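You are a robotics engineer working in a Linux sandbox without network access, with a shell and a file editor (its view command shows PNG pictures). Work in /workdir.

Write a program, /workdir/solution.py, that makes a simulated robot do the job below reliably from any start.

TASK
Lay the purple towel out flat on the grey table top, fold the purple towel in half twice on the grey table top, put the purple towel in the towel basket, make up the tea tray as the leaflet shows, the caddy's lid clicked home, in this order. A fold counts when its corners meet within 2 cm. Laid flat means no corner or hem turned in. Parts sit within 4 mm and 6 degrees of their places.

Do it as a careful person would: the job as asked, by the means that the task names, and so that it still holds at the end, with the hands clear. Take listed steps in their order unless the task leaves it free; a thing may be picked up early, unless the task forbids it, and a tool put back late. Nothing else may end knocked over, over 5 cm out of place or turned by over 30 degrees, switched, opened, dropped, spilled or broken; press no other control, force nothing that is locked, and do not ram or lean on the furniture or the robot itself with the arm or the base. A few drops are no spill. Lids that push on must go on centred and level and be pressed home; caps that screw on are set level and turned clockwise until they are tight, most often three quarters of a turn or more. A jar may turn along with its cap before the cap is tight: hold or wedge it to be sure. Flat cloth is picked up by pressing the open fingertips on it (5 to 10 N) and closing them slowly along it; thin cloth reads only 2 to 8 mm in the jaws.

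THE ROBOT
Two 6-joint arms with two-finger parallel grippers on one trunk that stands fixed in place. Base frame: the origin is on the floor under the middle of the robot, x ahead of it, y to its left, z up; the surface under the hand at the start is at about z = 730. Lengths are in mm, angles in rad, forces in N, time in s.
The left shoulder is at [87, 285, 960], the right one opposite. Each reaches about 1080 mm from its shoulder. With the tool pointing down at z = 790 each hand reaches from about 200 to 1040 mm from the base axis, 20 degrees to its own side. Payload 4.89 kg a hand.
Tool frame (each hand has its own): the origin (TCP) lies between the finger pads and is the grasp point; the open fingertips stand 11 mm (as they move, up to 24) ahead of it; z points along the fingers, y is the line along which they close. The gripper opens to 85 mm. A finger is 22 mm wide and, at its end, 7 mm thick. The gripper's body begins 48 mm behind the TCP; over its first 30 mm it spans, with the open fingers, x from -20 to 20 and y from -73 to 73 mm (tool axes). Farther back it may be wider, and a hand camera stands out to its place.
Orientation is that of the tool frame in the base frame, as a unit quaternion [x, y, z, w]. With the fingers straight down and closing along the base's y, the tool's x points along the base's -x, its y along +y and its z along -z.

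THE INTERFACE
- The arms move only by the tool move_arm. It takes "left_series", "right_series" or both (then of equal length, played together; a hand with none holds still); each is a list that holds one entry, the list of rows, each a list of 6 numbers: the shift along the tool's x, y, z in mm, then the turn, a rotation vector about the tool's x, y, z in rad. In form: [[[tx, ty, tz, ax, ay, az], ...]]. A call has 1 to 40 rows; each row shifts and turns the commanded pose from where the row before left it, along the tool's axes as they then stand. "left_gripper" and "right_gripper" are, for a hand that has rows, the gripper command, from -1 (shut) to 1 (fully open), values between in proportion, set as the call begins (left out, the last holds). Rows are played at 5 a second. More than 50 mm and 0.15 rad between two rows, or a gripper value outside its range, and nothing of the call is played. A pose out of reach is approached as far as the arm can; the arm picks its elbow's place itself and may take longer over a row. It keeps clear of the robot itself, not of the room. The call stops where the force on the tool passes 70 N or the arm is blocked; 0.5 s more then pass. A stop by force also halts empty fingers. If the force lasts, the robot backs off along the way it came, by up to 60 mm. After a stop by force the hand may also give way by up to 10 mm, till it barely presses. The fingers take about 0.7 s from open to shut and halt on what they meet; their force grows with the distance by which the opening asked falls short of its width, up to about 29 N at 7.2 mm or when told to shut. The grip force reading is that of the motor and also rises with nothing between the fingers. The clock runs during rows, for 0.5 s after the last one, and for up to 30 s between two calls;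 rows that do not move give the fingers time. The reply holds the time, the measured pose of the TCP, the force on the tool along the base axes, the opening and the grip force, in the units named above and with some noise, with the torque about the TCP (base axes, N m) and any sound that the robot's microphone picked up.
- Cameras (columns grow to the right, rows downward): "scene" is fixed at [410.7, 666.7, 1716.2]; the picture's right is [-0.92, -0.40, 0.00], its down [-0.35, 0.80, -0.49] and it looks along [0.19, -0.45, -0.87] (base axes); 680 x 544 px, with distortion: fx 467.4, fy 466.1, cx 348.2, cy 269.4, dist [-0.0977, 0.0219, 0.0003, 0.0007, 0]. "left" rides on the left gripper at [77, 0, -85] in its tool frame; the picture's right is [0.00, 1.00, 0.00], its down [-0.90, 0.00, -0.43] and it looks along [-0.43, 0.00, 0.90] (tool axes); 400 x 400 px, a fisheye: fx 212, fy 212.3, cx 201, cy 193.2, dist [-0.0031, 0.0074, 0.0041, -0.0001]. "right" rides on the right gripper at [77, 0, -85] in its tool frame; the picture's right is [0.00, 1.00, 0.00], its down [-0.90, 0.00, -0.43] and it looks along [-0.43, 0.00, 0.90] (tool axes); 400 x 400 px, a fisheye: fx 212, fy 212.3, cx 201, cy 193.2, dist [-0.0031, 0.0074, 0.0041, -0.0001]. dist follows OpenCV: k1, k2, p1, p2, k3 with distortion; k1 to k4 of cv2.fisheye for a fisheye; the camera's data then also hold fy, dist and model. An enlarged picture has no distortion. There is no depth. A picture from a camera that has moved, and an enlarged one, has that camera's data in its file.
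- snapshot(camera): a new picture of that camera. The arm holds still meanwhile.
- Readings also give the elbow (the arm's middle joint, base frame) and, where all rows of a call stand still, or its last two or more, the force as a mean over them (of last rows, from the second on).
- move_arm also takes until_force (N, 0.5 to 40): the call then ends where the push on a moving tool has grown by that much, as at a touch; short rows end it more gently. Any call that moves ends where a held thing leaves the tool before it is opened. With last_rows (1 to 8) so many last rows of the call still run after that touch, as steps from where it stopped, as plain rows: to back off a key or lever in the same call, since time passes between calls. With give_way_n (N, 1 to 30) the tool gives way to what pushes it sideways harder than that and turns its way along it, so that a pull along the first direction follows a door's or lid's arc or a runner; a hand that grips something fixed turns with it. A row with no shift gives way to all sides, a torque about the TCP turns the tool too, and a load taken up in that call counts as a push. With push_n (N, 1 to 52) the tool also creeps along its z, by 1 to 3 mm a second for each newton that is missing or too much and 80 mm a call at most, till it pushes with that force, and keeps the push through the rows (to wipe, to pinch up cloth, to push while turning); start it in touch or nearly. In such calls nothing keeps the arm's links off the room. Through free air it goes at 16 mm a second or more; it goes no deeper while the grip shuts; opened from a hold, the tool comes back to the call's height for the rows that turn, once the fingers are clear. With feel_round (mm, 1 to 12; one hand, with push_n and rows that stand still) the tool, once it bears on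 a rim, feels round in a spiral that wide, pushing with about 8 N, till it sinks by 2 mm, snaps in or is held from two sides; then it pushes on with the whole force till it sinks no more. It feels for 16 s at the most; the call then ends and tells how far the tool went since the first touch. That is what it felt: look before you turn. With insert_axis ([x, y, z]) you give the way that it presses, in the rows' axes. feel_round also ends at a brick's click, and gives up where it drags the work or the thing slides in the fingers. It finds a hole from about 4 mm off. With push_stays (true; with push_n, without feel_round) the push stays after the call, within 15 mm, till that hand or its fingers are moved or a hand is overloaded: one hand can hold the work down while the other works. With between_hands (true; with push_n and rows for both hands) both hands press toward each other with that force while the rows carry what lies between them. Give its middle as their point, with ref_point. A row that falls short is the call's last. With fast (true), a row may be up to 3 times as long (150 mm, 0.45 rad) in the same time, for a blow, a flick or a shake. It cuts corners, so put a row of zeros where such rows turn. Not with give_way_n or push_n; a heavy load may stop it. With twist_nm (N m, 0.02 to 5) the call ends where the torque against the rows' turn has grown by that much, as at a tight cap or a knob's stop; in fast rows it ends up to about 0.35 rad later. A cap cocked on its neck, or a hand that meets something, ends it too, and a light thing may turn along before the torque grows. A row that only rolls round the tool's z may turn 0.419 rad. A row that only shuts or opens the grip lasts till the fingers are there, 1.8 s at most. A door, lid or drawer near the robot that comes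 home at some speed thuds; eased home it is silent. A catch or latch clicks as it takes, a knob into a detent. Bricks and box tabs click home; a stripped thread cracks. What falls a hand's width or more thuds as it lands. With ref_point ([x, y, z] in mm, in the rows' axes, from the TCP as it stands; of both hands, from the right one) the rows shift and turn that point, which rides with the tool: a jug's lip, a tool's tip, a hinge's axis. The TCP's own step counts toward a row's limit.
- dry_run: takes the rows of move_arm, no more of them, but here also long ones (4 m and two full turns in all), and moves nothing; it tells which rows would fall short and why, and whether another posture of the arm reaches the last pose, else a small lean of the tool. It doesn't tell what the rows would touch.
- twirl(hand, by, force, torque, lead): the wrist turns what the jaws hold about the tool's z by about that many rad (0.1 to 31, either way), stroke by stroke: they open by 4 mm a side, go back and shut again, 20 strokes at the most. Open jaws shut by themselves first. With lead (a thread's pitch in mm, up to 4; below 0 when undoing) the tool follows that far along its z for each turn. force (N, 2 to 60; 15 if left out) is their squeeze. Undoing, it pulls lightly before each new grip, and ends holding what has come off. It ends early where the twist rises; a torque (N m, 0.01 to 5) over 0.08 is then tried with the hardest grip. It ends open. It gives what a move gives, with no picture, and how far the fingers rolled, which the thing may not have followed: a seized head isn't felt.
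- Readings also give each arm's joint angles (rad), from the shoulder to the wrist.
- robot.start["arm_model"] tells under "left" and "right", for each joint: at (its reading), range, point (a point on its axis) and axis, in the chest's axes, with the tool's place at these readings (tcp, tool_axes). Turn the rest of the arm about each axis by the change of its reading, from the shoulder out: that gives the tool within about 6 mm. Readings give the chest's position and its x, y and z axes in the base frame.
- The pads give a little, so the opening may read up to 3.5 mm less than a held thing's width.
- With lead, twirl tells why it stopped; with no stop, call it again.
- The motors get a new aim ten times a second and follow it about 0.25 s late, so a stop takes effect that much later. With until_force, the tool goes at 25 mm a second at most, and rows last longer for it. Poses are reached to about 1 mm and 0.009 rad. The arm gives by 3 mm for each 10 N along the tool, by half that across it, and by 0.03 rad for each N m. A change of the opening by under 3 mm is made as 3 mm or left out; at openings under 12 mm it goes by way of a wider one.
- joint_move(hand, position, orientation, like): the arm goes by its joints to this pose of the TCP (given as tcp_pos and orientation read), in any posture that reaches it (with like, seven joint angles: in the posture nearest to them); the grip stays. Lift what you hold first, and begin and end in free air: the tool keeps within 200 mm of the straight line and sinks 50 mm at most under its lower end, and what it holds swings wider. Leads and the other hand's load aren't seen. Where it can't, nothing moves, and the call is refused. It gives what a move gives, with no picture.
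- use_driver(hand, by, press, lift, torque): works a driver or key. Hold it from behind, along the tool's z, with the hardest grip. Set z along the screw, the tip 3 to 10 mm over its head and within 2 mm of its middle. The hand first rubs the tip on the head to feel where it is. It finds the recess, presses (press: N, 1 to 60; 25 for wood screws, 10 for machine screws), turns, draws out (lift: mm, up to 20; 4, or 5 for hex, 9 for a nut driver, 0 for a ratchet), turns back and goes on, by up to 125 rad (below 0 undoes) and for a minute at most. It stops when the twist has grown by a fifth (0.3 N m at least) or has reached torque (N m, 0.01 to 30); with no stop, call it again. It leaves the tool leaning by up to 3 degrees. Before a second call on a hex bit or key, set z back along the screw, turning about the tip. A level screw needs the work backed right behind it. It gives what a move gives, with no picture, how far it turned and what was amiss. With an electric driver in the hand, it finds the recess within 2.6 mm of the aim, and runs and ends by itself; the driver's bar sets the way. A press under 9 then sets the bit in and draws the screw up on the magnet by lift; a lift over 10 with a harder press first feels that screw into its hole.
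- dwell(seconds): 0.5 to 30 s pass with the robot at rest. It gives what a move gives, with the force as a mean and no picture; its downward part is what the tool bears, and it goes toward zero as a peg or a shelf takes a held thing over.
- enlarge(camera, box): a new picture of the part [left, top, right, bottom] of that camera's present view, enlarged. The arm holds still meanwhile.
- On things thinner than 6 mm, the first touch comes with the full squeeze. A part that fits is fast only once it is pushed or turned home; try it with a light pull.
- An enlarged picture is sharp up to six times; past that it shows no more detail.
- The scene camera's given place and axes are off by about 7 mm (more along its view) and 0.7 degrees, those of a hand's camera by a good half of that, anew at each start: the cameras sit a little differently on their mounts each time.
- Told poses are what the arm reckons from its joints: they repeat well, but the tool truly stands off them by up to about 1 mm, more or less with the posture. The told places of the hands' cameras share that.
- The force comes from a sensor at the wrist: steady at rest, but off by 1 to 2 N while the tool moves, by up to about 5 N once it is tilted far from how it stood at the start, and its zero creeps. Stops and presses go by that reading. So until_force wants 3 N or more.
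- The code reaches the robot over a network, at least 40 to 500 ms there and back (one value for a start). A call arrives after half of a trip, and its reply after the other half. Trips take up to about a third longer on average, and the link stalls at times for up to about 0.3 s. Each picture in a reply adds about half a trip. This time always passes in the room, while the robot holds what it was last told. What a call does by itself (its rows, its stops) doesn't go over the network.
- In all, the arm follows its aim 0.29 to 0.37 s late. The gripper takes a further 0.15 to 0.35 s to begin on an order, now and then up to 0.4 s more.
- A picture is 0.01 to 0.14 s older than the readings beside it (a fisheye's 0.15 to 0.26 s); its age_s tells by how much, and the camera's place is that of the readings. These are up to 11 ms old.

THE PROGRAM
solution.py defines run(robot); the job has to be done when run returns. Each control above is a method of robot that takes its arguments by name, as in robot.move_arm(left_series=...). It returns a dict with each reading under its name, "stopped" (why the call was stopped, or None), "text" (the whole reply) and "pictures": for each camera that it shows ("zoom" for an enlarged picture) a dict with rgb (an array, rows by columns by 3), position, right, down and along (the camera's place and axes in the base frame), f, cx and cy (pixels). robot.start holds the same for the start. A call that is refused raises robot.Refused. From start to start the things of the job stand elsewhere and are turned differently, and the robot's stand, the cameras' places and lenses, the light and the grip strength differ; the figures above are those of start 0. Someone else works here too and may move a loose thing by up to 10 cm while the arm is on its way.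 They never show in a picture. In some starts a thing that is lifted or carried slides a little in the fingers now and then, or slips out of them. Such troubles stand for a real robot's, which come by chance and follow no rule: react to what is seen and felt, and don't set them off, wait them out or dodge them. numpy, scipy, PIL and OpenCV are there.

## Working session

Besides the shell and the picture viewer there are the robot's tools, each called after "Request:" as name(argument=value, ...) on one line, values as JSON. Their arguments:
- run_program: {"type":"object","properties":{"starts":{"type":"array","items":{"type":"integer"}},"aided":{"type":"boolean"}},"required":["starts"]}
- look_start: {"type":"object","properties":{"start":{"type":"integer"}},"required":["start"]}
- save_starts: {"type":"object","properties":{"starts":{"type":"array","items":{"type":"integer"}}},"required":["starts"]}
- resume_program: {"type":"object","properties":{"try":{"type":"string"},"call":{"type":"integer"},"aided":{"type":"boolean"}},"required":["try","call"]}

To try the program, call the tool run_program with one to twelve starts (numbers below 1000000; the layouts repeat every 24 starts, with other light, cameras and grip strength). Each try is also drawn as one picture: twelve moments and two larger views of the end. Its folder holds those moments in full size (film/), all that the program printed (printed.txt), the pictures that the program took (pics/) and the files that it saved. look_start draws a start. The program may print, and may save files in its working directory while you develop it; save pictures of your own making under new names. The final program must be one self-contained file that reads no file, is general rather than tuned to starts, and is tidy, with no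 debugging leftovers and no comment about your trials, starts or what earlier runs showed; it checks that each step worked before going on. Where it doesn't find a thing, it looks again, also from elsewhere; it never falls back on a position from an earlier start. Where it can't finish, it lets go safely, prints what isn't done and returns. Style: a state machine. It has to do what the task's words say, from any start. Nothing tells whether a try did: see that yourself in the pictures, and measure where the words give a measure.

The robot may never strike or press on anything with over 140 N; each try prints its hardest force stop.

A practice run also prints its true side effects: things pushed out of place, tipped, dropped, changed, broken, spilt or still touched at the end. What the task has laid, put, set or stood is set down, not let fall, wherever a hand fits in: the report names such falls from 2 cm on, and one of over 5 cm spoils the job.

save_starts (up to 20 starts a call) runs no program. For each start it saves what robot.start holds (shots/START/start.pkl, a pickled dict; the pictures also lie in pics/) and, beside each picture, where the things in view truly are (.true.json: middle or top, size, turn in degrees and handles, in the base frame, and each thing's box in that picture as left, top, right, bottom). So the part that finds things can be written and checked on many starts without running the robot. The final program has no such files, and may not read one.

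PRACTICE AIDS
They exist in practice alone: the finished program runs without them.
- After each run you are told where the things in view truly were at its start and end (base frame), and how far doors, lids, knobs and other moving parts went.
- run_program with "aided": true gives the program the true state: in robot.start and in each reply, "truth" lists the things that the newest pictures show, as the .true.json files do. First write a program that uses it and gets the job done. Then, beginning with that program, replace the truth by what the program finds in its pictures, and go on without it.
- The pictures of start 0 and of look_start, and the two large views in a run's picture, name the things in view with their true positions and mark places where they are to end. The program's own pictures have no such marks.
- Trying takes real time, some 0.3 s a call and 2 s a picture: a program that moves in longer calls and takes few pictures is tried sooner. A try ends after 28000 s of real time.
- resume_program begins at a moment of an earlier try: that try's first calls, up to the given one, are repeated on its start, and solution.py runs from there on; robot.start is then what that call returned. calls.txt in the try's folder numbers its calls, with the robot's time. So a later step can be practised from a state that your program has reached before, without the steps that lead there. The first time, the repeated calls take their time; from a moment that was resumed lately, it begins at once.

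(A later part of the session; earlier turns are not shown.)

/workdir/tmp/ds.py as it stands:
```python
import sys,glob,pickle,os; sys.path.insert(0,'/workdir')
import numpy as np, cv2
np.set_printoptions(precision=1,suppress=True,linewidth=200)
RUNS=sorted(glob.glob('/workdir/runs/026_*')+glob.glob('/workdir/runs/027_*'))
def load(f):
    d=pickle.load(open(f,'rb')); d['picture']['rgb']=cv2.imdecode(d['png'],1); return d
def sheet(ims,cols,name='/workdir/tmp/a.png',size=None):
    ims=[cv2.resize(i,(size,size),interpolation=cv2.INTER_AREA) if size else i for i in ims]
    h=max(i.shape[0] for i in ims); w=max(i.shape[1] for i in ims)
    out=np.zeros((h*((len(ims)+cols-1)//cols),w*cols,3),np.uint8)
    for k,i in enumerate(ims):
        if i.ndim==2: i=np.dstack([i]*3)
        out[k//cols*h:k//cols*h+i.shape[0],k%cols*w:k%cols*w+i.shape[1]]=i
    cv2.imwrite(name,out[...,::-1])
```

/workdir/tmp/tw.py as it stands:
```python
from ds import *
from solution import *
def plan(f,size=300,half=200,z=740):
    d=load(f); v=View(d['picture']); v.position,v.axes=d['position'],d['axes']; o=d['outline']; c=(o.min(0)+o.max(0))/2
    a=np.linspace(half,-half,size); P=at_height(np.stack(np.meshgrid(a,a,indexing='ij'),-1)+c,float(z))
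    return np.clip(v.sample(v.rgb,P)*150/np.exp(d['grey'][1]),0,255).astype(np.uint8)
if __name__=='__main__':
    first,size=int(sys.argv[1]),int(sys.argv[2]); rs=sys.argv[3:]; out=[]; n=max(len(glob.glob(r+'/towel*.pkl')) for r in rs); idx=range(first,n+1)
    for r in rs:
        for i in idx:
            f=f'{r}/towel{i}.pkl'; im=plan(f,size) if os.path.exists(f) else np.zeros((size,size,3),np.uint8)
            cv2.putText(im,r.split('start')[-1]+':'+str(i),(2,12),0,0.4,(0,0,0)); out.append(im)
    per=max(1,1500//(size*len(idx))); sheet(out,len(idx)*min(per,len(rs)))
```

```bash
cd /workdir; cut -c1-200 runs/047_start49/log.txt | tail -n +6 | grep -v -E "enlarge|snapshot"
```

```text
CORNERS pad spread 15 [525, 196, 733] [[-1, -2, 27], [-6, 8, 9], [9, 7, 4]] 0.27 761.0 mid [596.0, 122.0, 742.0]
   #246 539.1 r [556.8, 167.9, 795.6, 42.2, 0.0, 0.1] F[-0.5, 0.4, 0.2] w0.0 g20.6 j-3   
   #247 541.9 r [528.1, 196.2, 800.4, 42.7, 0.1, 0.1] F[0.1, -0.4, -0.5] w0.0 g20.3 j0   
CORNERS wiped 746 spread 15 [500, 221, 733] [[-2, 0, 27], [-7, 9, 8], [8, 8, 4]] 0.27 762.0 mid [573.0, 148.0, 742.0]
   #249 543.2 r [530.0, 194.9, 794.2, 42.7, -0.3, -0.2] F[-0.1, -0.2, 0.4] w0.0 g20.3 j0   
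   #250 545.3 r [530.3, 195.7, 766.3, 42.7, 0.0, 0.1] F[-0.8, -0.9, 5.6] w0.0 g19.9 j0 {'until_force': 8}  
CORNERS pressing spread 15 [500, 221, 733] [[3, -4, 31], [-6, 8, 15], [9, 8, 6]] 0.27 764.0 mid [572.0, 149.0, 742.0]
   #252 547.2 r [529.1, 195.1, 801.5, 42.7, 0.1, -0.0] F[-0.5, 0.1, -0.3] w0.0 g20.3 j0   
CORNERS pressed spread 16 [500, 221, 733] [[-3, 1, 27], [-7, 9, 8], [9, 8, 4]] 0.27 762.0 mid [572.0, 148.0, 742.0]
   #254 550.9 r [518.9, 207.2, 795.0, 42.7, 0.0, 0.1] F[0.4, 0.1, -0.5] w0.0 g20.6 j1   
CORNERS wiped 741 spread 19 [475, 250, 733] [[-3, 0, 28], [1, 11, 6], [15, 7, 4]] 0.26 762.0 mid [546.0, 176.0, 742.0]
watch [446.8 154.5 793.8  10.   52.5   0. ] True
   #256 556.0 r [446.3, 154.0, 794.0, 9.9, 52.6, -0.0] F[0.8, -2.3, 1.9] w84.8 g0.2 j33   
real 34.506171464920044
```

```bash
cd /workdir; for r in runs/034* runs/040*; do grep -A1 "tidy? 0" $r/log.txt | grep -v "^--" | paste - - | awk -v r=${r##*start} '{print r, $0}' | sed -E 's/\* tidy\? 0 \[\[.*\]\] (\[[0-9. ]*\]) (\[[-0-9. ]*\]) ([0-9.]*) ([0-9.]*)/\1 \2 \3 \4/' | awk '$0 ~ / 0\.9[0-9] 7| 1\.0 7/' | cut -c1-220; done; cd tmp; python3 - <<'E'
from tw import *
out=[]
for s,i in (('040_start48',3),('040_start50',3),('040_start51',4),('040_start52',6),('040_start53',3),('040_start56',5),('040_start64',3),('034_start49',3)):
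    im=plan(f'../runs/{s}/towel{i}.pkl',375,190,735); cv2.putText(im,f'{s}:{i}',(2,12),0,0.4,(0,0,0)); out.append(im)
sheet(out,4)
E
```

```text
49   [317.3 305.1 294.6 314.8] [-2.  -4.7 -0.1 -3.8] 1.0 0.24	TOWEL folds 0 BAD spread 431 [[518, 199, 733], [515, -119, 733], [805, -121, 756], [829, 176, 733]] 0.95 757.0
49   [319.7 316.6 313.1 317.3] [-1.4 -3.  -9.6 -5.5] 1.0 0.16	TOWEL folds 0 ok spread 441 [[522, 201, 733], [503, -116, 733], [813, -129, 733], [834, 175, 735]] 1.0 744.0
48   [320.  313.7 313.8 316.6] [-1.3 -3.  -5.1 -5. ] 1.0 0.16	TOWEL folds 0 ok spread 441 [[465, 360, 733], [457, 42, 733], [764, 36, 733], [775, 345, 735]] 0.99 741.0
48   [317.  252.8 310.  315.6] [-1.6 -2.7 -6.  -4.1] 1.04 0.32	TOWEL folds 0 BAD spread 426 [[768, 336, 733], [465, 261, 739], [566, -39, 733], [798, 33, 734]] 0.92 759.0
50   [316.4 308.6 300.9 313.5] [-1.9 -3.7 -1.9 -2.3] 1.0 0.19	TOWEL folds 0 ok spread 437 [[460, 65, 733], [456, -253, 733], [757, -255, 740], [768, 48, 740]] 0.96 749.0
50   [318.8 314.8 313.3 316.3] [-3.  -0.8 -0.7 -3.9] 1.0 0.17	TOWEL folds 0 ok spread 444 [[804, -268, 736], [490, -260, 736], [502, 58, 736], [812, 45, 733]] 0.99 741.0
51   [317.  309.3 303.2 315. ] [-3.2 -4.3 -0.5 -4.5] 1.0 0.19	TOWEL folds 0 ok spread 439 [[572, 220, 733], [566, -96, 733], [868, -99, 745], [885, 205, 736]] 0.98 745.0
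51   [319.4 315.8 304.4 314.4] [-1.8 -3.3 -2.4 -1.4] 1.0 0.19	TOWEL folds 0 ok spread 445 [[585, -99, 735], [604, 219, 737], [915, 199, 733], [896, -109, 736]] 0.99 741.0
52   [313.1 310.  306.  306. ] [-1.1 -4.2 -6.  -5.1] 0.99 0.29	TOWEL folds 0 ok spread 434 [[582, 158, 763], [560, -149, 733], [865, -151, 733], [871, 153, 734]] 0.93 763.0
53   [316.8 307.4 301.7 315.1] [-1.4 -4.3 -3.  -3.4] 1.01 0.18	TOWEL folds 0 ok spread 438 [[517, 344, 733], [510, 25, 733], [809, 18, 745], [828, 321, 735]] 0.97 750.0
55   [320.2 316.5 315.  315. ] [-1.6 -3.4 -5.4 -4.2] 1.0 0.16	TOWEL folds 0 ok spread 443 [[562, 42, 733], [563, -275, 733], [876, -271, 733], [873, 39, 735]] 0.99 741.0
55   [319.5 315.7 315.  315.1] [-1.  -2.2 -5.9 -4.9] 1.0 0.16	TOWEL folds 0 ok spread 443 [[562, 42, 733], [563, -275, 733], [876, -271, 733], [873, 39, 735]] 0.99 741.0
55   [320.9 317.9 313.5 315.1] [-1.1 -3.2 -6.3 -4.3] 1.0 0.16	TOWEL folds 0 ok spread 443 [[562, 42, 733], [563, -275, 733], [876, -271, 733], [873, 39, 735]] 0.99 741.0
56   [316.8 309.8 305.6 315.6] [-1.  -2.9 -3.5 -4. ] 1.0 0.22	TOWEL folds 0 ok spread 438 [[582, 139, 733], [555, -177, 733], [852, -200, 746], [894, 100, 736]] 0.97 752.0
64   [315.2 307.6 299.5 315.8] [-1.5 -3.8 -2.1 -5.1] 1.0 0.2	TOWEL folds 0 ok spread 432 [[563, 218, 733], [566, -99, 733], [857, -94, 758], [875, 203, 735]] 0.96 758.0
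```

View /workdir/tmp/a.png

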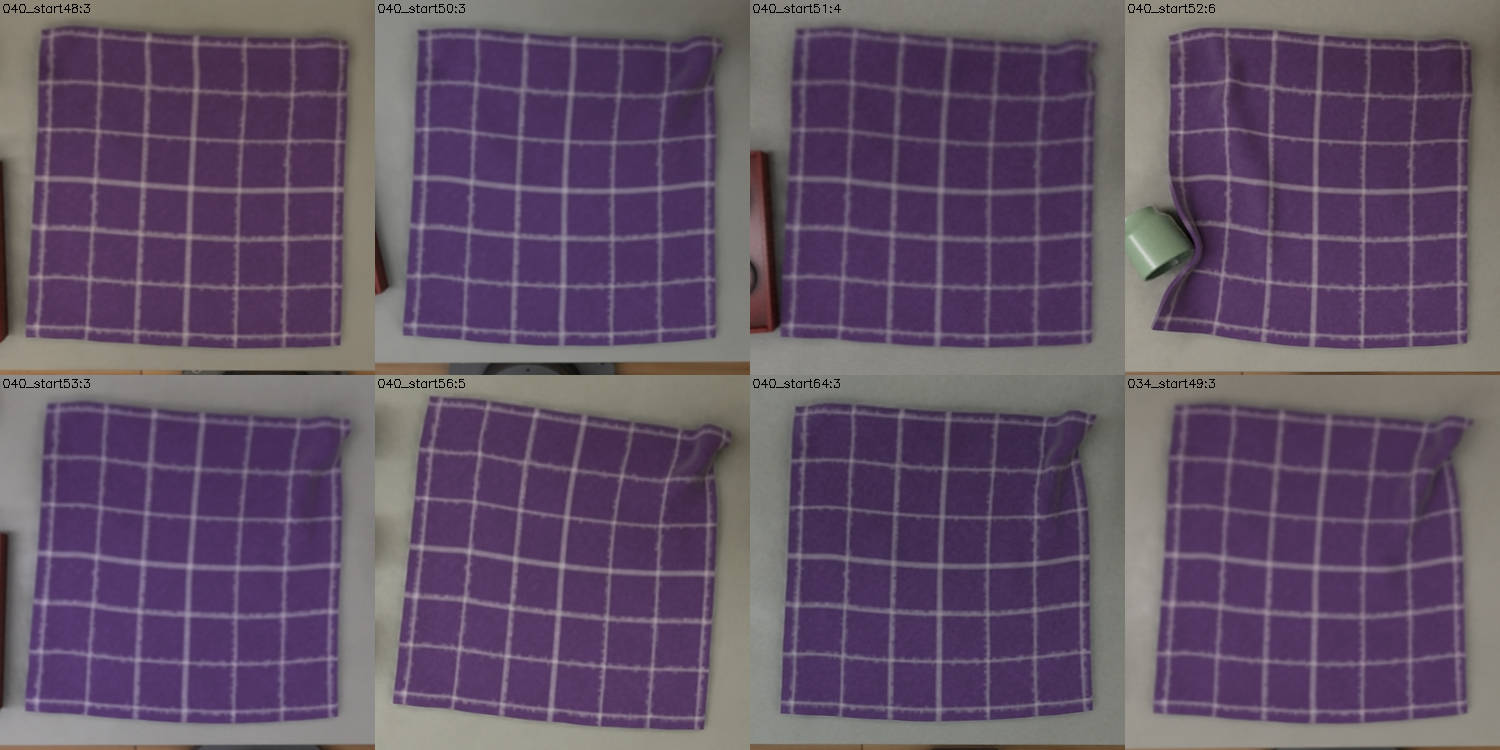

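```bash
cd /workdir && wc -l src/*.py && cat mk.sh res.sh && cat src/f_towel.py
```

```text
  210 src/a2_view.py
  180 src/a3_things.py
   86 src/a4_world.py
  147 src/a_geometry.py
  207 src/b_rig.py
  195 src/c_survey.py
  137 src/d_plan.py
  113 src/dev.py
  189 src/e_parts.py
  304 src/f_towel.py
  218 src/g_job.py
 1986 total
#!/bin/bash
# dev build: core modules + dev + experiment
cd /workdir; cat $(ls src/[a-z]*_*.py | LC_ALL=C sort -t_ -k1,1) src/dev.py "$@" > solution.py; python3 -c "import solution"
#!/bin/bash
# res.sh RUN CALL exp.py : dev build with the saved state of that call embedded
cd /workdir; python3 - "$1" "$2" <<'PY' > tmp/state.py
import sys,pickle,base64
s=pickle.load(open('/workdir/shots/0/start.pkl','rb'))
print('SAVED=pickle.loads(__import__("base64").b64decode(%r))'%base64.b64encode(open(f'/workdir/runs/{sys.argv[1]}/state{sys.argv[2]}.pkl','rb').read()))
print('MODEL=pickle.loads(__import__("base64").b64decode(%r))'%base64.b64encode(pickle.dumps(s['arm_model'])))
print('CALL0=',sys.argv[2])
PY
./mk.sh tmp/state.py "${@:3}"
# --------------------------------------------------------------------- towel

def heap_tips(outline):
    """The outline's points that stand out most, as (sharpness, point, outward direction)."""
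    low = outline.min(0) - 70
    mask = np.zeros((outline.max(0) - low + 70).astype(int)[::-1], np.float32)
    cv2.fillPoly(mask, [np.round(outline - low).astype(np.int32)], 1.0)

    def cloth_round(radius):
        offsets = ring(0, radius, 0, 150)[:, :2]
        x, y = np.moveaxis(np.round(outline[:, None] + offsets - low).astype(int), -1, 0)
        return mask[y, x], offsets

    near, offsets = cloth_round(30)
    sharpness = 1 - near.mean(1) - cloth_round(65)[0].mean(1)
    tips = []
    for index in np.argsort(-sharpness):
        if sharpness[index] > 0.1 and all(distance(outline[index], tip[1]) > 45 for tip in tips):
            tips.append((sharpness[index], outline[index], -unit(near[index] @ offsets)))
    return tips[:6]


def rectangle_corners(outline):
    """The corners of a four-sided outline, from near left round by near right; None if one is missing."""
    centre, _, angle = cv2.minAreaRect(outline.astype(np.float32))
    angle = wrap(angle, 90)
    corners = []
    for signs in np.array([(-1, 1), (-1, -1), (1, -1), (1, 1)]):
        points = turned(outline - centre, -angle) * signs
        inward = points[points.sum(1).argmax()] - points
        hems = [points[(np.abs(inward[:, axis]) < 12) & (np.abs(inward[:, 1 - axis] - 22) < 14), axis]
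                for axis in (0, 1)]
        if min(map(len, hems)) < 10:
            return None
        corners.append(centre + turned([np.median(hem) for hem in hems] * signs, angle))
    return np.array(corners)


def disorder(view, corners, z):
    """How much of the pattern inside a rectangle runs askew, in its worst quarter."""
    u, v = np.meshgrid(*[np.linspace(0.06, 0.94, 96)] * 2)
    points = np.stack([(1 - u) * (1 - v), u * (1 - v), u * v, (1 - u) * v], -1) @ corners
    light = cv2.GaussianBlur(view.sample(view.tones[..., 1], at_height(points, TABLE_Z + z)), (0, 0), 1.3)
    along, across = np.gradient(light)
    tensor = cv2.GaussianBlur(np.dstack([along * across, along ** 2 + across ** 2]), (0, 0), 2)
    tensor[..., 0] = 2 * np.abs(tensor[..., 0])
    quarters = cv2.resize(tensor, (2, 2), interpolation=cv2.INTER_AREA)
    return float((quarters[..., 0] / quarters[..., 1]).max())


def side_lengths(corners):
    """The lengths of the near, right, far and left side."""
    return np.linalg.norm(corners - np.roll(corners, -1, 0), axis=1)


def corner_axes(corners):
    """The directions away from the robot and to the left, along a rectangle's sides."""
    left = unit(corners[0] - corners[1] + corners[3] - corners[2]
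                + turned(corners[3] - corners[0] + corners[2] - corners[1], 90))
    return turned(left, -90), left


class Towel:
    """Spreads, folds and stows the towel."""

    NEAR_HEM = 34.0
    HANDS_APART = 248.0
    # By the number of folds: the height of the edges, and the limits of the width and the depth.
    FORMS = [(5, (298, 332), (298, 332)), (10, (300, 338), (145, 164)), (14, (145, 180), (145, 174))]

    def __init__(self, rig, world):
        self.rig, self.world = rig, world
        self.zone = None
        self.holders = []
        self.folds = 0
        self.spreads = 0

    def middle(self):
        return (self.world.towel.min(0) + self.world.towel.max(0)) / 2

    def look(self, centre):
        """Take the towel's outline from a picture that shows all of it."""
        rig, world = self.rig, self.world
        for radius, height in ((225, 430), (260, 490), (260, 490)):
            view = rig.look(rig.nearer(centre), centre, radius, height)
            outline, whole = towel_outline(view, centre, TABLE_Z + self.FORMS[self.folds][0], world.tray)
            if outline is None:
                break
            world.towel = outline
            if whole:
                KEEP(view, outline)
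                return view
            centre = self.middle()
        raise Trouble("the towel is not where it was")

    def tidy_corners(self, view):
        """The corners if the towel lies as it should after its folds, with nothing turned in."""
        outline = self.world.towel
        z, widths, depths = self.FORMS[self.folds]
        corners = rectangle_corners(outline)
        if corners is None:
            return None
        sides = side_lengths(corners)
        NOTE("tidy?", self.folds, corners.round().tolist(), sides, depth_inside(outline, corners),
             area(outline) / area(corners), disorder(view, corners, z))
        if self.in_basket():
            widths = depths = (140, 186)
        tidy = (all(low < length < high for length, (low, high) in zip(sides, (widths, depths) * 2))
                and depth_inside(outline, corners).min() > -13 - 3 * self.folds
                and area(outline) > 0.94 * area(corners)
                and disorder(view, corners, z) < 0.32)
        return corners if tidy else None

    def overhang(self):
        """How far the towel stands out over the basket's rim."""
        basket = self.world.basket
        return box_gap(self.world.towel, basket, basket[3], BASKET_HALF).max()

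    def in_basket(self):
        return self.overhang() < 15

    def approach(self, poses, width, start, push):
        """Come down on the cloth with open fingers until they press on it."""
        rig = self.rig
        rig.travel({side: shifted(pose, UP * 70) for side, pose in poses.items()}, grip=width)
        rig.move({side: [shifted(pose, UP * start)] for side, pose in poses.items()}, speed=120)
        rig.grip(poses, width, wait=3 + int(start / 3), push_n=push)
        self.holders = sorted({*self.holders, *poses})

    def pinch_hems(self, hems, width, inset, thickness):
        """Pinch all layers at (point, outward): the outer finger slides on the table, the inner one stays."""
        rig = self.rig

        def pose(side, opening):
            point, outward = hems[side]
            facing = (1, -1 if side == "left" else 1)
            yaw = max(bearing(outward) + np.array([-90, 90]), key=lambda each: heading(each) @ facing)
            tilt = np.arcsin(min(0.35, thickness / (opening + 7)))
            middle = point - outward * (inset + (width - max(opening, 8)) / 2)
            tip = at_height(middle, TABLE_Z + (opening / 2 + 7) * np.sin(tilt))
            return tip_pose(tip, opening, wrap(yaw), 0, -np.degrees(tilt) * (heading(yaw + 90) @ outward))

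        self.approach({side: pose(side, width) for side in hems}, width, 4, 8)
        openings_ = width * np.array([1, 0.66, 0.38, 0])
        for before, after in zip(openings_, openings_[1:]):
            steps = {side: (pose(side, after) - pose(side, before)) * [1, 1, 0, 1, 1, 1] for side in hems}
            rig.move({side: [rig.pose(side) + step] for side, step in steps.items()},
                     speed=max(np.linalg.norm(step[:2]) for step in steps.values()) * 1.7, grip=after, wait=1, push_n=8)
        self.check_hold()

    def check_hold(self):
        if any(self.rig.width(side) < 1.5 for side in self.holders):
            raise Trouble("the towel is not between the fingers")

    def let_go(self, width=30):
        sides, self.holders = self.holders, []
        self.rig.grip(sides, width)
        self.rig.move({side: [shifted(self.rig.pose(side), UP * 80)] for side in sides}, speed=120)

    def lay_down(self):
        """After trouble, put a towel that is still held on the folding place."""
        if not self.holders:
            return
        self.folds = 0
        if max(self.rig.pose(side)[2] for side in self.holders) > 900:
            self.lay_out(self.HANDS_APART - 30)
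        else:
            self.rig.move({side: [with_height(self.rig.pose(side), min(self.rig.pose(side)[2], TABLE_Z + 70))]
                           for side in self.holders}, speed=100)
            self.let_go()

    def tip_grips(self):
        """Poses for both hands on the tips that most likely are neighbouring corners, else for one."""
        rig, world = self.rig, self.world
        discs = world.discs(without="towel")
        options = {side: [] for side in SIDES}
        for (sharpness, point, outward), side in product(heap_tips(world.towel), SIDES):
            yaw = bearing(outward) + (-90 if side == "left" else 90)
            pose = tip_pose(at_height(point - outward * 26, TABLE_Z + 6), 46, wrap(yaw))
            if rig.arms[side].reaches(pose) and abs(pose[3]) < 135 and world.clearance(discs, pose, 46) > 3:
                options[side].append((sharpness, pose))
        pairs = [(a + b + distance(left, right) / 1500, left, right)
                 for (a, left), (b, right) in product(options["left"], options["right"])
                 if left[1] - right[1] > 130 and distance(left, right) < TOWEL_SIDE - 15]
        if pairs:
            return dict(zip(SIDES, max(pairs, key=lambda pair: pair[0])[1:]))
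        singles = [(sharpness, side, pose) for side in SIDES for sharpness, pose in options[side]]
        if not singles:
            raise Trouble("no corner of the towel can be reached")
        _, side, pose = max(singles, key=lambda single: single[0])
        return {side: pose}

    def side_by_side(self, x, y, z, apart):
        """Poses for the holding hands round a point."""
        offsets = (apart / 2, -apart / 2) if len(self.holders) == 2 else (0,)
        return {side: np.array([x, y + offset, z, 0, 0, 0]) for side, offset in zip(self.holders, offsets)}

    def lead(self, stations, apart, **options):
        poses = [self.side_by_side(*station, apart) for station in stations]
        return self.rig.move({side: [each[side] for each in poses] for side in self.holders}, **options)

    def spread(self):
        """Lift the towel by two corners and draw it onto the table over the front edge."""
        rig, grips = self.rig, self.tip_grips()
        self.folds, self.spreads = 0, self.spreads + 1
        rig.rest(*set(SIDES) - set(grips))
        self.approach(grips, 46, 16, 7)
        for opening in (25, 12, 0):
            rig.grip(grips, opening, push_n=7)
        self.check_hold()
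        rig.move({side: [shifted(rig.pose(side), UP * 40)] for side in grips}, speed=80)
        poses = list(grips.values())
        above = (*(np.mean(poses, 0)[:2] - [40, 0]), 1120 if len(grips) == 2 else 1230)
        apart = min(distance(poses[0], poses[-1]), self.HANDS_APART)
        self.lead([above], apart, speed=140)
        if len(grips) == 2:
            taut = self.lead([above], self.HANDS_APART, until_force=5)
            apart = distance(rig.pose("left"), rig.pose("right")) - 10 * taut
        self.check_hold()
        self.lay_out(apart)

    def lay_out(self, apart):
        front, y = self.world.front, self.zone[1]
        high = max(self.rig.pose(side)[2] for side in self.holders)
        far = front + self.NEAR_HEM + 270
        self.lead([(front - 40, y, high), (front - 40, y, 950)], apart, speed=200, wait=2)
        self.lead([(front + 62, y, 860), (front + 162, y, 800), (far, y, 775), (far, y, 760)], apart, speed=125)
        self.let_go()

    def flip(self, flips, rise):
        """Lead the pinched hems over in an arc. Flips are (start, end, yaw, lean) by hand."""
        self.rig.move({side: [tip_pose(at_height(start + (end - start) * (1 - np.cos(angle)) / 2,
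                                                 TABLE_Z + 12 + rise * angle / np.pi + TUNE("h", 100) * np.sin(angle)),
                                       0, yaw, lean) for angle in np.linspace(0, np.pi, 12)[1:]]
                       for side, (start, end, yaw, lean) in flips.items()})
        self.check_hold()
        self.let_go()
        self.folds += 1

    def fold_first(self, corners):
        """Both hands bring the far corners onto the near ones.

        The upper layer goes a little to the left, as it will be the inner one of the second fold.
        """
        away, left = corner_axes(corners)
        hems, flips = {}, {}
        for side, far, near, sign in (("left", 3, 0, 1), ("right", 2, 1, -1)):
            inward = -left * sign * 20
            hems[side] = (corners[far] + inward, away)
            flips[side] = (corners[far] + inward - away * 30,
                           corners[near] + inward + away * TUNE("f1", 48) + left * TUNE("skew", 9),
                           bearing(away) - 90 * sign, 0)
        self.pinch_hems(hems, 40, 14, 4)
        self.flip(flips, TUNE("z1", 4))

    def fold_second(self, corners):
        """Both hands, one behind the other, bring the right end of the strip onto the left one."""
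        away, left = corner_axes(corners)
        hems, flips = {}, {}
        for side, start, end, inward, lean in (("right", 1, 0, TUNE("in2", 25), 25), ("left", 2, 3, -22, 0)):
            hems[side] = (corners[start] + away * inward, -left)
            flips[side] = (hems[side][0] + left * 32, corners[end] + away * inward - left * TUNE("f2", 48),
                           bearing(away), lean)
        self.rig.rest("left")
        self.pinch_hems({"right": hems["right"]}, 44, 14, 8)
        start, _, yaw, lean = flips["right"]
        self.rig.go("right", tip_pose(at_height(start, TABLE_Z + 12), 0, yaw, lean))
        self.pinch_hems({"left": hems["left"]}, 44, 14, 8)
        self.flip(flips, TUNE("z2", 14))

    def landing(self, side):
        """The path on which a hand lays the hanging towel along one of the basket's diagonals."""
        world, basket = self.world, self.world.basket
        discs = world.discs(without="towel")
        paths = []
        for direction in basket[3] + 45 + 90 * np.arange(4):
            path = [tip_pose(at_height(basket[:2] + heading(direction) * (TUNE("end", 30) - TUNE("run", 170) * (1 - np.cos(angle))),
                                       TABLE_Z + 18 + 190 * np.sin(angle)),
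                             0, wrap(direction - 90), 0, -10 * (1 - min(angle, 1)))
                    for angle in np.linspace(np.pi / 2, 0, 7)]
            path.insert(0, with_height(path[0], 1035))
            if all(self.rig.arms[side].reaches(pose) for pose in path) and world.clearance(discs, path[-1], 34) > 2:
                paths.append(path)
        if not paths:
            raise Trouble("the basket cannot be reached")
        return min(paths, key=lambda path: abs(self.rig.arms[side].unwound(path[0])[3]))

    def stow(self, corners):
        """Lift the folded towel by its four corners and lay it into the basket."""
        rig, side = self.rig, "right"
        path = self.landing(side)
        away, left = corner_axes(corners)
        outward = unit(left - away)
        point = corners[0] - outward * 8
        rig.rest(OTHER[side])
        self.pinch_hems({side: (point, outward)}, 56, 20, 15)
        rig.go(side, *[tip_pose(at_height(point - outward * (40 + 0.1 * height), TABLE_Z + 8 + height),
                                0, bearing(outward) - 90, 0, -20 * max(1 - height / 90, 0))
                       for height in (15, 45, 90, 273)], speed=100, wait=2)
        self.check_hold()
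        rig.go(side, path[0], speed=130, wait=4)
        self.check_hold()
        rig.go(side, *path[1:], speed=80, wait=2)
        self.let_go(34)
```

```bash
cd /workdir && cat src/b_rig.py && cat src/g_job.py
```

```text
# -------------------------------------------------------------------- robot

class Arm:
    """What one arm can reach without changing its posture."""

    ROLL_LIMIT = 166.0

    def __init__(self, side, start):
        model = start["arm_model"][side]
        point, axis = np.array(model["point"]), np.array(model["axis"])
        across = axis[1]

        def in_plane(vector):
            return np.linalg.norm(vector - across * (vector @ across))

        self.base = point[0] + start["chest position"]
        self.offset = (point[5] - point[0]) @ across
        self.span = in_plane(point[3] - point[1]) + in_plane(point[4] - point[3])
        self.wrist_link = abs((point[6] - point[5]) @ axis[5])
        self.hand_length = abs((model["tcp"] - point[5]) @ axis[6])
        self.right_limit = -520.0

    def posture(self, pose):
        """The forearm's far end, the normal of the arm's plane and the wrist's roll."""
        axes = tool_axes(pose)
        wrist = pose[:3] - self.hand_length * axes[:, 2] - self.base
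        sine = np.clip(self.offset / np.hypot(*wrist[:2]), -1, 1)
        across = at_height(heading(bearing(wrist) - np.degrees(np.arcsin(sine)) + 90), 0.0)
        outward = unit(np.cross(axes[:, 2], across))
        roll = np.degrees(np.arctan2(-axes[:, 1] @ outward, -axes[:, 0] @ outward))
        return wrist - self.wrist_link * outward - self.offset * across, across, roll

    def reaches(self, pose, spare=10.0):
        forearm, across, roll = self.posture(pose)
        return bool(178 < np.linalg.norm(forearm) < self.span - spare
                    and abs(roll) < self.ROLL_LIMIT
                    and abs(tool_axes(pose)[:, 2] @ across) < 0.85
                    and self.base[1] + forearm[1] > self.right_limit)

    def unwound(self, pose):
        """The same pose, its yaw counted the way the wrist gets there."""
        _, across, roll = self.posture(pose)
        natural = bearing(across) - 90 + roll
        pose = np.array(pose, float)
        pose[3] = natural + wrap(pose[3] - natural)
        return pose


class Rig:
    """Moves, grips and pictures, in poses of the base frame."""

    SAFE_Z = 885.0
    VIEW_BIAS = 5.0

    def __init__(self, robot):
        self.robot = robot
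        self.reading = robot.start
        self.snaps = 0
        self.arms = {side: Arm(side, robot.start) for side in SIDES}
        self.lenses = {side: robot.start["pictures"][side] for side in SIDES}
        self.mounts = {side: np.zeros(6) for side in SIDES}
        self.greys = {side: None for side in SIDES}
        self.rest_poses = {"left": np.array([370.0, 520, 1020, 0, 0, 0]),
                           "right": np.array([370.0, -380, 1020, 0, 0, 0])}
        self.camera_axes = {side: tool_axes(self.pose(side)).T @ View(self.lenses[side]).axes
                            for side in SIDES}

    def pose(self, side):
        axes = Rotation.from_quat(self.reading[side + "_orientation"]).as_matrix()
        return self.arms[side].unwound(pose_from(self.reading[side + "_tcp_pos"], axes))

    def width(self, side):
        return self.reading[side + "_grip_width"]

    def force(self, side):
        return np.array(self.reading[side + "_contact_force"])

    def move(self, paths, speed=220.0, grip=None, wait=0, **options):
        """Lead each hand through its poses, in step. True if a touch ended the move."""
        tracks = {side: [self.pose(side)] for side in paths}
        for goals in zip(*paths.values()):
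            legs = {side: self.arms[side].unwound(goal) - tracks[side][-1]
                    for side, goal in zip(paths, goals)}
            count = max(max(np.linalg.norm(leg[:3]) * 5 / speed,
                            (abs(leg[3]) + np.linalg.norm(leg[4:])) / 8, 1)
                        for leg in legs.values())
            count = int(np.ceil(count))
            for side, leg in legs.items():
                origin = tracks[side][-1]
                tracks[side] += [origin + leg * (i + 1) / count for i in range(count)]
        series = {side: self._rows(track) + [[0.0] * 6] * wait for side, track in tracks.items()}
        for first in range(0, len(next(iter(series.values()))), 40):
            call = dict(options)
            for side, rows in series.items():
                call[side + "_series"] = [rows[first:first + 40]]
                if grip is not None:
                    call[side + "_gripper"] = float(np.clip(2 * grip / FULL_OPEN - 1, -1, 1))
            self.reading = self.robot.move_arm(**call)
            self.snaps += "heard: snap" in self.reading["text"]
            stopped = self.reading["stopped"]
            if stopped and "until_force" in options and "as was asked" in stopped:
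                return True
            if stopped:
                raise Trouble(stopped)
        for side, track in tracks.items():
            if "push_n" not in options and np.linalg.norm(self.pose(side)[:3] - track[-1][:3]) > 25:
                raise Trouble(f"the {side} hand fell short of its goal")
        return False

    @staticmethod
    def _rows(track):
        rows = []
        for here, there in zip(track, track[1:]):
            axes = tool_axes(here)
            turn = Rotation.from_matrix(axes.T @ tool_axes(there)).as_rotvec()
            rows.append([float(v) for v in (*(axes.T @ (there[:3] - here[:3])), *turn)])
        return rows

    def go(self, side, *poses, **options):
        return self.move({side: list(poses)}, **options)

    def grip(self, sides, width, wait=3, **options):
        self.move({side: [] for side in sides}, grip=width, wait=wait, **options)

    def settle(self, side, pose):
        """Take out what is left between the hand and a pose close by."""
        for _ in range(2):
            error = self.pose(side) - self.arms[side].unwound(pose)
            if np.linalg.norm(error[:3]) < 0.35 and np.abs(error[3:]).max() < 0.25:
                break
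            self.go(side, pose, wait=1)

    def travel(self, goals, **options):
        """Take empty hands to poses, passing over everything on the table."""
        paths = {}
        for side, goal in goals.items():
            here = self.pose(side)
            paths[side] = [with_height(here, max(here[2], self.SAFE_Z)),
                           with_height(goal, max(goal[2], self.SAFE_Z)), goal]
        self.move(paths, **options)

    def rest(self, *sides):
        away = {side: self.rest_poses[side] for side in sides
                if np.linalg.norm(self.pose(side)[:3] - self.rest_poses[side][:3]) > 30}
        if away:
            self.travel(away)

    def withdraw(self):
        """Ease the fingers of a low hand open and draw it out upward."""
        for side in SIDES:
            pose = self.pose(side)
            if pose[2] < self.SAFE_Z - 5:
                self.grip([side], self.width(side) + 12)
                pose = backed_off(pose, 25)
                self.go(side, pose, with_height(pose, self.SAFE_Z + 25), speed=100)

    def make_way(self, side, *poses):
        """Send the other hand to its rest if it is near where this one is going."""
        other = self.pose(OTHER[side])
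        sign = 1 if side == "left" else -1
        if min(sign * (pose[1] - other[1]) for pose in (self.pose(side), *poses)) < 420:
            self.rest(OTHER[side])

    def view_pose(self, side, target, height, offset=(0.0, 0.0)):
        """A pose whose camera looks on a point from as nearly above as the arm allows."""
        arm = self.arms[side]
        inward = np.sign(self.rest_poses[side][1] * 0.5 - target[1])
        steps = [(back, aside) for back in range(0, 440, 30) for aside in range(0, 330, 40)]
        for back, aside in sorted(steps, key=lambda step: np.hypot(*step)):
            aside *= inward
            camera = np.array([target[0] - back + offset[0], target[1] + aside + offset[1],
                               TABLE_Z + height])
            lean, roll = np.degrees(np.arctan2(target[:2] - camera[:2], height))
            pose = np.array([*camera, 0, lean - self.VIEW_BIAS, roll / 2])
            pose = shifted(pose, -tool_axes(pose) @ CAMERA_ON_TOOL)
            if arm.reaches(pose):
                return pose
        raise Trouble("no place to look from")

    def picture(self, side, target, radius):
        """An enlarged picture of what lies within a radius of a point."""
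        pose = self.pose(side)
        axes = tool_axes(pose)
        lens = View(self.lenses[side])
        lens.position, lens.axes = pose[:3] + axes @ CAMERA_ON_TOOL, axes @ self.camera_axes[side]
        middle = lens.project(target)
        size = lens.rgb.shape[0]
        half = lens.focal[0] * np.arctan(radius / np.linalg.norm(target - lens.position))
        half = int(np.clip(half, size / 12, size / 3))
        left, top = (int(v) for v in np.clip(middle - half, 0, size - 2 * half))
        reply = self.robot.enlarge(camera=side, box=[left, top, left + 2 * half, top + 2 * half])
        return self.view(side, reply["pictures"]["zoom"])

    def view(self, side, picture):
        return View(picture, self.mounts[side], self.greys[side])

    def nearer(self, point):
        return min(SIDES, key=lambda side: distance(self.arms[side].base, point))

    def look(self, side, target, radius, height, offset=(0.0, 0.0)):
        target = at_height(target, TABLE_Z + 15)
        pose = self.view_pose(side, target, height, offset)
        self.make_way(side, pose)
        self.travel({side: pose}, grip=FULL_OPEN, wait=2)
        return self.picture(side, target, radius)


# ----------------------------------------------------------------------- job

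class Job:
    """The state machine: each state does one step, checks it and names the next state."""

    MOST_VISITS = {"survey": 16, "make_room": 40, "spread": 8, "assemble": 45, "recover": 30}

    def __init__(self, robot):
        self.rig, self.world = Rig(robot), World()
        self.surveyor = Surveyor(self.rig, self.world)
        self.planner = Planner(self.rig, self.world)
        self.mover = Mover(self.rig, self.world)
        self.towel = Towel(self.rig, self.world)
        self.failures = (Trouble, robot.Refused)
        self.corners = None
        self.tray_home = None
        self.stowed = False

    def run(self, state="survey"):
        visits = Counter()
        while state:
            visits[state] += 1
            if visits[state] > self.MOST_VISITS.get(state, 60):
                print(f"Giving up: too many tries at '{state}'.")
                break
            STATE(self, state)
            try:
                state = getattr(self, state)()
            except Replan as reason:
                print(f"Planning anew: {reason}.")
            except self.failures as reason:
                print(f"Trouble in '{state}': {reason}.")
                NOTE("TROUBLE", state, reason)
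                state = "recover"
        self.finish()

    # States

    def survey(self):
        missing = self.surveyor.survey()
        NOTE("missing", missing)
        if self.stowed:
            return "return_tray"
        if "towel" in missing:
            raise Trouble("the towel was not found")
        return "make_room"

    def make_room(self):
        """Clear the folding place, one part at a time, and slide the tray aside if need be."""
        world, towel = self.world, self.towel
        towel.look(towel.middle())
        towel.zone, shift = self.choose_folding_place()
        NOTE("zone", towel.zone, shift)

        def gap(points):
            return np.min([box_gap(points, towel.zone, 0, np.full(2, TOWEL_SIDE / 2)) - 48,
                           -depth_inside(world.towel, points[:, :2]) - 35, self.tray_lane(points, shift)], 0)

        self.clear(gap)
        if shift:
            world.set_tray(self.surveyor.measure("tray", world.tray))
            if self.tray_home is None:
                self.tray_home = world.tray
            self.mover.slide_tray(shift)
            world.set_tray(self.surveyor.measure("tray", world.tray))
        return self.judge_towel(towel.middle())

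    def judge_towel(self, centre):
        """Look at the towel and name the state that it needs next."""
        self.corners = self.towel.tidy_corners(self.towel.look(centre))
        JUDGED(self)
        if self.corners is None:
            return "spread"
        if self.towel.in_basket():
            self.stowed = True
            return "return_tray"
        return ("fold_first", "fold_second", "stow")[self.towel.folds]

    def spread(self):
        self.towel.spread()
        return self.judge_towel(self.towel.zone)

    def fold_first(self):
        self.towel.fold_first(self.corners)
        return self.judge_towel(self.corners.T @ [3, 3, 1, 1] / 8)

    def fold_second(self):
        self.towel.fold_second(self.corners)
        return self.judge_towel(self.corners.T @ [3, 1, 1, 3] / 8)

    def stow(self):
        self.world.basket = self.surveyor.measure("basket", self.world.basket)
        self.towel.stow(self.corners)
        return self.judge_towel(self.world.basket[:2])

    def return_tray(self):
        world = self.world
        if not world.top_parts():
            world.set_tray(self.surveyor.measure("tray", world.tray))
        if self.tray_home is not None:
            shift = self.tray_home[1] - world.tray[1]
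            if abs(shift) > 12:
                self.clear(lambda points: self.tray_lane(points, shift))
                self.mover.slide_tray(shift)
                return "return_tray"
            self.tray_home = None
        return "assemble"

    def assemble(self):
        """Make one move toward the leaflet's next step."""
        world, planner = self.world, self.planner
        step = next((step for step in LEAFLET if not world.seated(step)), None)
        if step is None:
            return "inspect"
        seat = world.seat(step)
        parts = sorted((part for part in world.loose_parts() if part.kind == step.kind),
                       key=lambda part: distance(part.place, seat))
        if not parts:
            raise Trouble(f"the {step.kind} was not found")
        self.clear(lambda points: box_gap(points, world.tray, world.tray[3], TRAY_HALF - 12), but=parts[0])
        move = first(planner.to_seat(part, seat) for part in parts)
        if move:
            NOTE("seat", move.part.kind, move.part.place, move.side, move.grasp.at(move.part.place), move.target)
            self.mover.seat(move, step)
            move.part.step = step
            self.surveyor.check_seat(move.part)
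            return "assemble"
        neighbours = sorted((other for other in world.loose_parts() if other not in parts),
                            key=lambda other: distance(other.place, parts[0].place))
        move = first(chain((planner.to_spot(part, seat=seat) for part in parts),
                           (planner.to_spot(other, lambda points: np.linalg.norm(points - parts[0].place[:2], axis=1) - 150)
                            for other in neighbours[:2])))
        if move is None:
            raise Trouble(f"the {step.kind} cannot be reached")
        NOTE("relay", move.part.kind, move.part.place, move.side, move.grasp.at(move.part.place), move.target)
        self.mover.park(move)
        return "assemble"

    def inspect(self):
        """A last look at the finished tray."""
        if not all(map(self.world.seated, LEAFLET)):
            return "assemble"
        for part in self.world.top_parts():
            self.surveyor.check_seat(part)
        return None

    def recover(self):
        """Put down whatever is held and take the hands out, so that the table can be read anew."""
        for step in (self.towel.lay_down, self.mover.put_back, self.rig.withdraw):
            try:
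                step()
            except self.failures as reason:
                print(f"Trouble while recovering: {reason}.")
        self.towel.holders, self.mover.holding = [], None
        return "survey"

    def finish(self):
        self.recover()
        try:
            self.rig.rest(*SIDES)
        except self.failures as reason:
            print(f"The hands did not reach their rest: {reason}.")
        undone = ["the towel"] * (not self.stowed) + [step.kind for step in LEAFLET if not self.world.seated(step)]
        print("Not done: " + ", ".join(undone) + "." if undone else "The job is done.")

    # Helpers

    def choose_folding_place(self):
        """Where the towel will lie flat, and how far the tray has to make room for it."""
        world, half = self.world, np.full(2, TOWEL_SIDE / 2)
        x = world.front + Towel.NEAR_HEM + half[0]
        tray, basket = wall_discs(world.tray, TRAY_HALF, 20), wall_discs(world.basket, BASKET_HALF, 28)
        away = np.sign(world.tray[1] - world.basket[1])
        choices = []
        for shift, y in product(away * np.arange(0, 200, 10), np.arange(world.right + 200, world.left - 200, 5)):
            zone = np.array([x, y])
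            spare = min(box_gap(tray[:, :2] + [0, shift], zone, 0, half).min() - 22,
                        box_gap(basket, zone, 0, half).min() - 42)
            if spare > -12 and all(self.rig.arms[side].reaches(np.array([x + half[0], y + sign * half[1], 760, 0, 0, 0]))
                                  for side, sign in zip(SIDES, (1, -1))):
                crowd = sum(box_gap(part.place, zone, 0, half) < 78 for part in world.loose_parts())
                choices.append((100 * (shift != 0) + abs(shift) + 12 * crowd - 3 * min(spare, 12) - 10 * min(spare, 0), y, shift))
        if not choices:
            raise Trouble("there is no room to spread the towel")
        _, y, shift = min(choices)
        return np.array([x, y]), shift

    def tray_lane(self, points, shift):
        """How far points are from what the tray and the hand need to slide by a shift."""
        tray = self.world.tray
        if not shift:
            return np.full(len(points), np.inf)
        gaps = [box_gap(points, tray[:2] + [0, shift * share], tray[3], TRAY_HALF) - 12 for share in (0.5, 1)]
        hand = tray[:2] + [0, shift + np.sign(shift) * 120]
        return np.min([*gaps, np.linalg.norm(points[:, :2] - hand, axis=1) - 60], 0)

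    def clear(self, gap, but=None):
        """Park the loose parts that reach into a region, given by the distance from it."""
        for _ in range(len(LEAFLET) + 1):
            in_the_way = [part for part in self.world.loose_parts()
                          if part is not but and (gap(part.discs()) < part.discs()[:, 2]).any()]
            if not in_the_way:
                return
            move = first(self.planner.to_spot(part, lambda points: gap(points) - 8)
                         for part in sorted(in_the_way, key=lambda part: -part.place[1]))
            if move is None:
                break
            NOTE("park", move.part.kind, move.part.place, move.side, move.grasp.at(move.part.place), move.target)
            self.mover.park(move)
        raise Trouble(f"the {in_the_way[0].kind} cannot be moved out of the way")


def first(candidates):
    return next(filter(None, candidates), None)


def run(robot):
    Job(robot).run()
```

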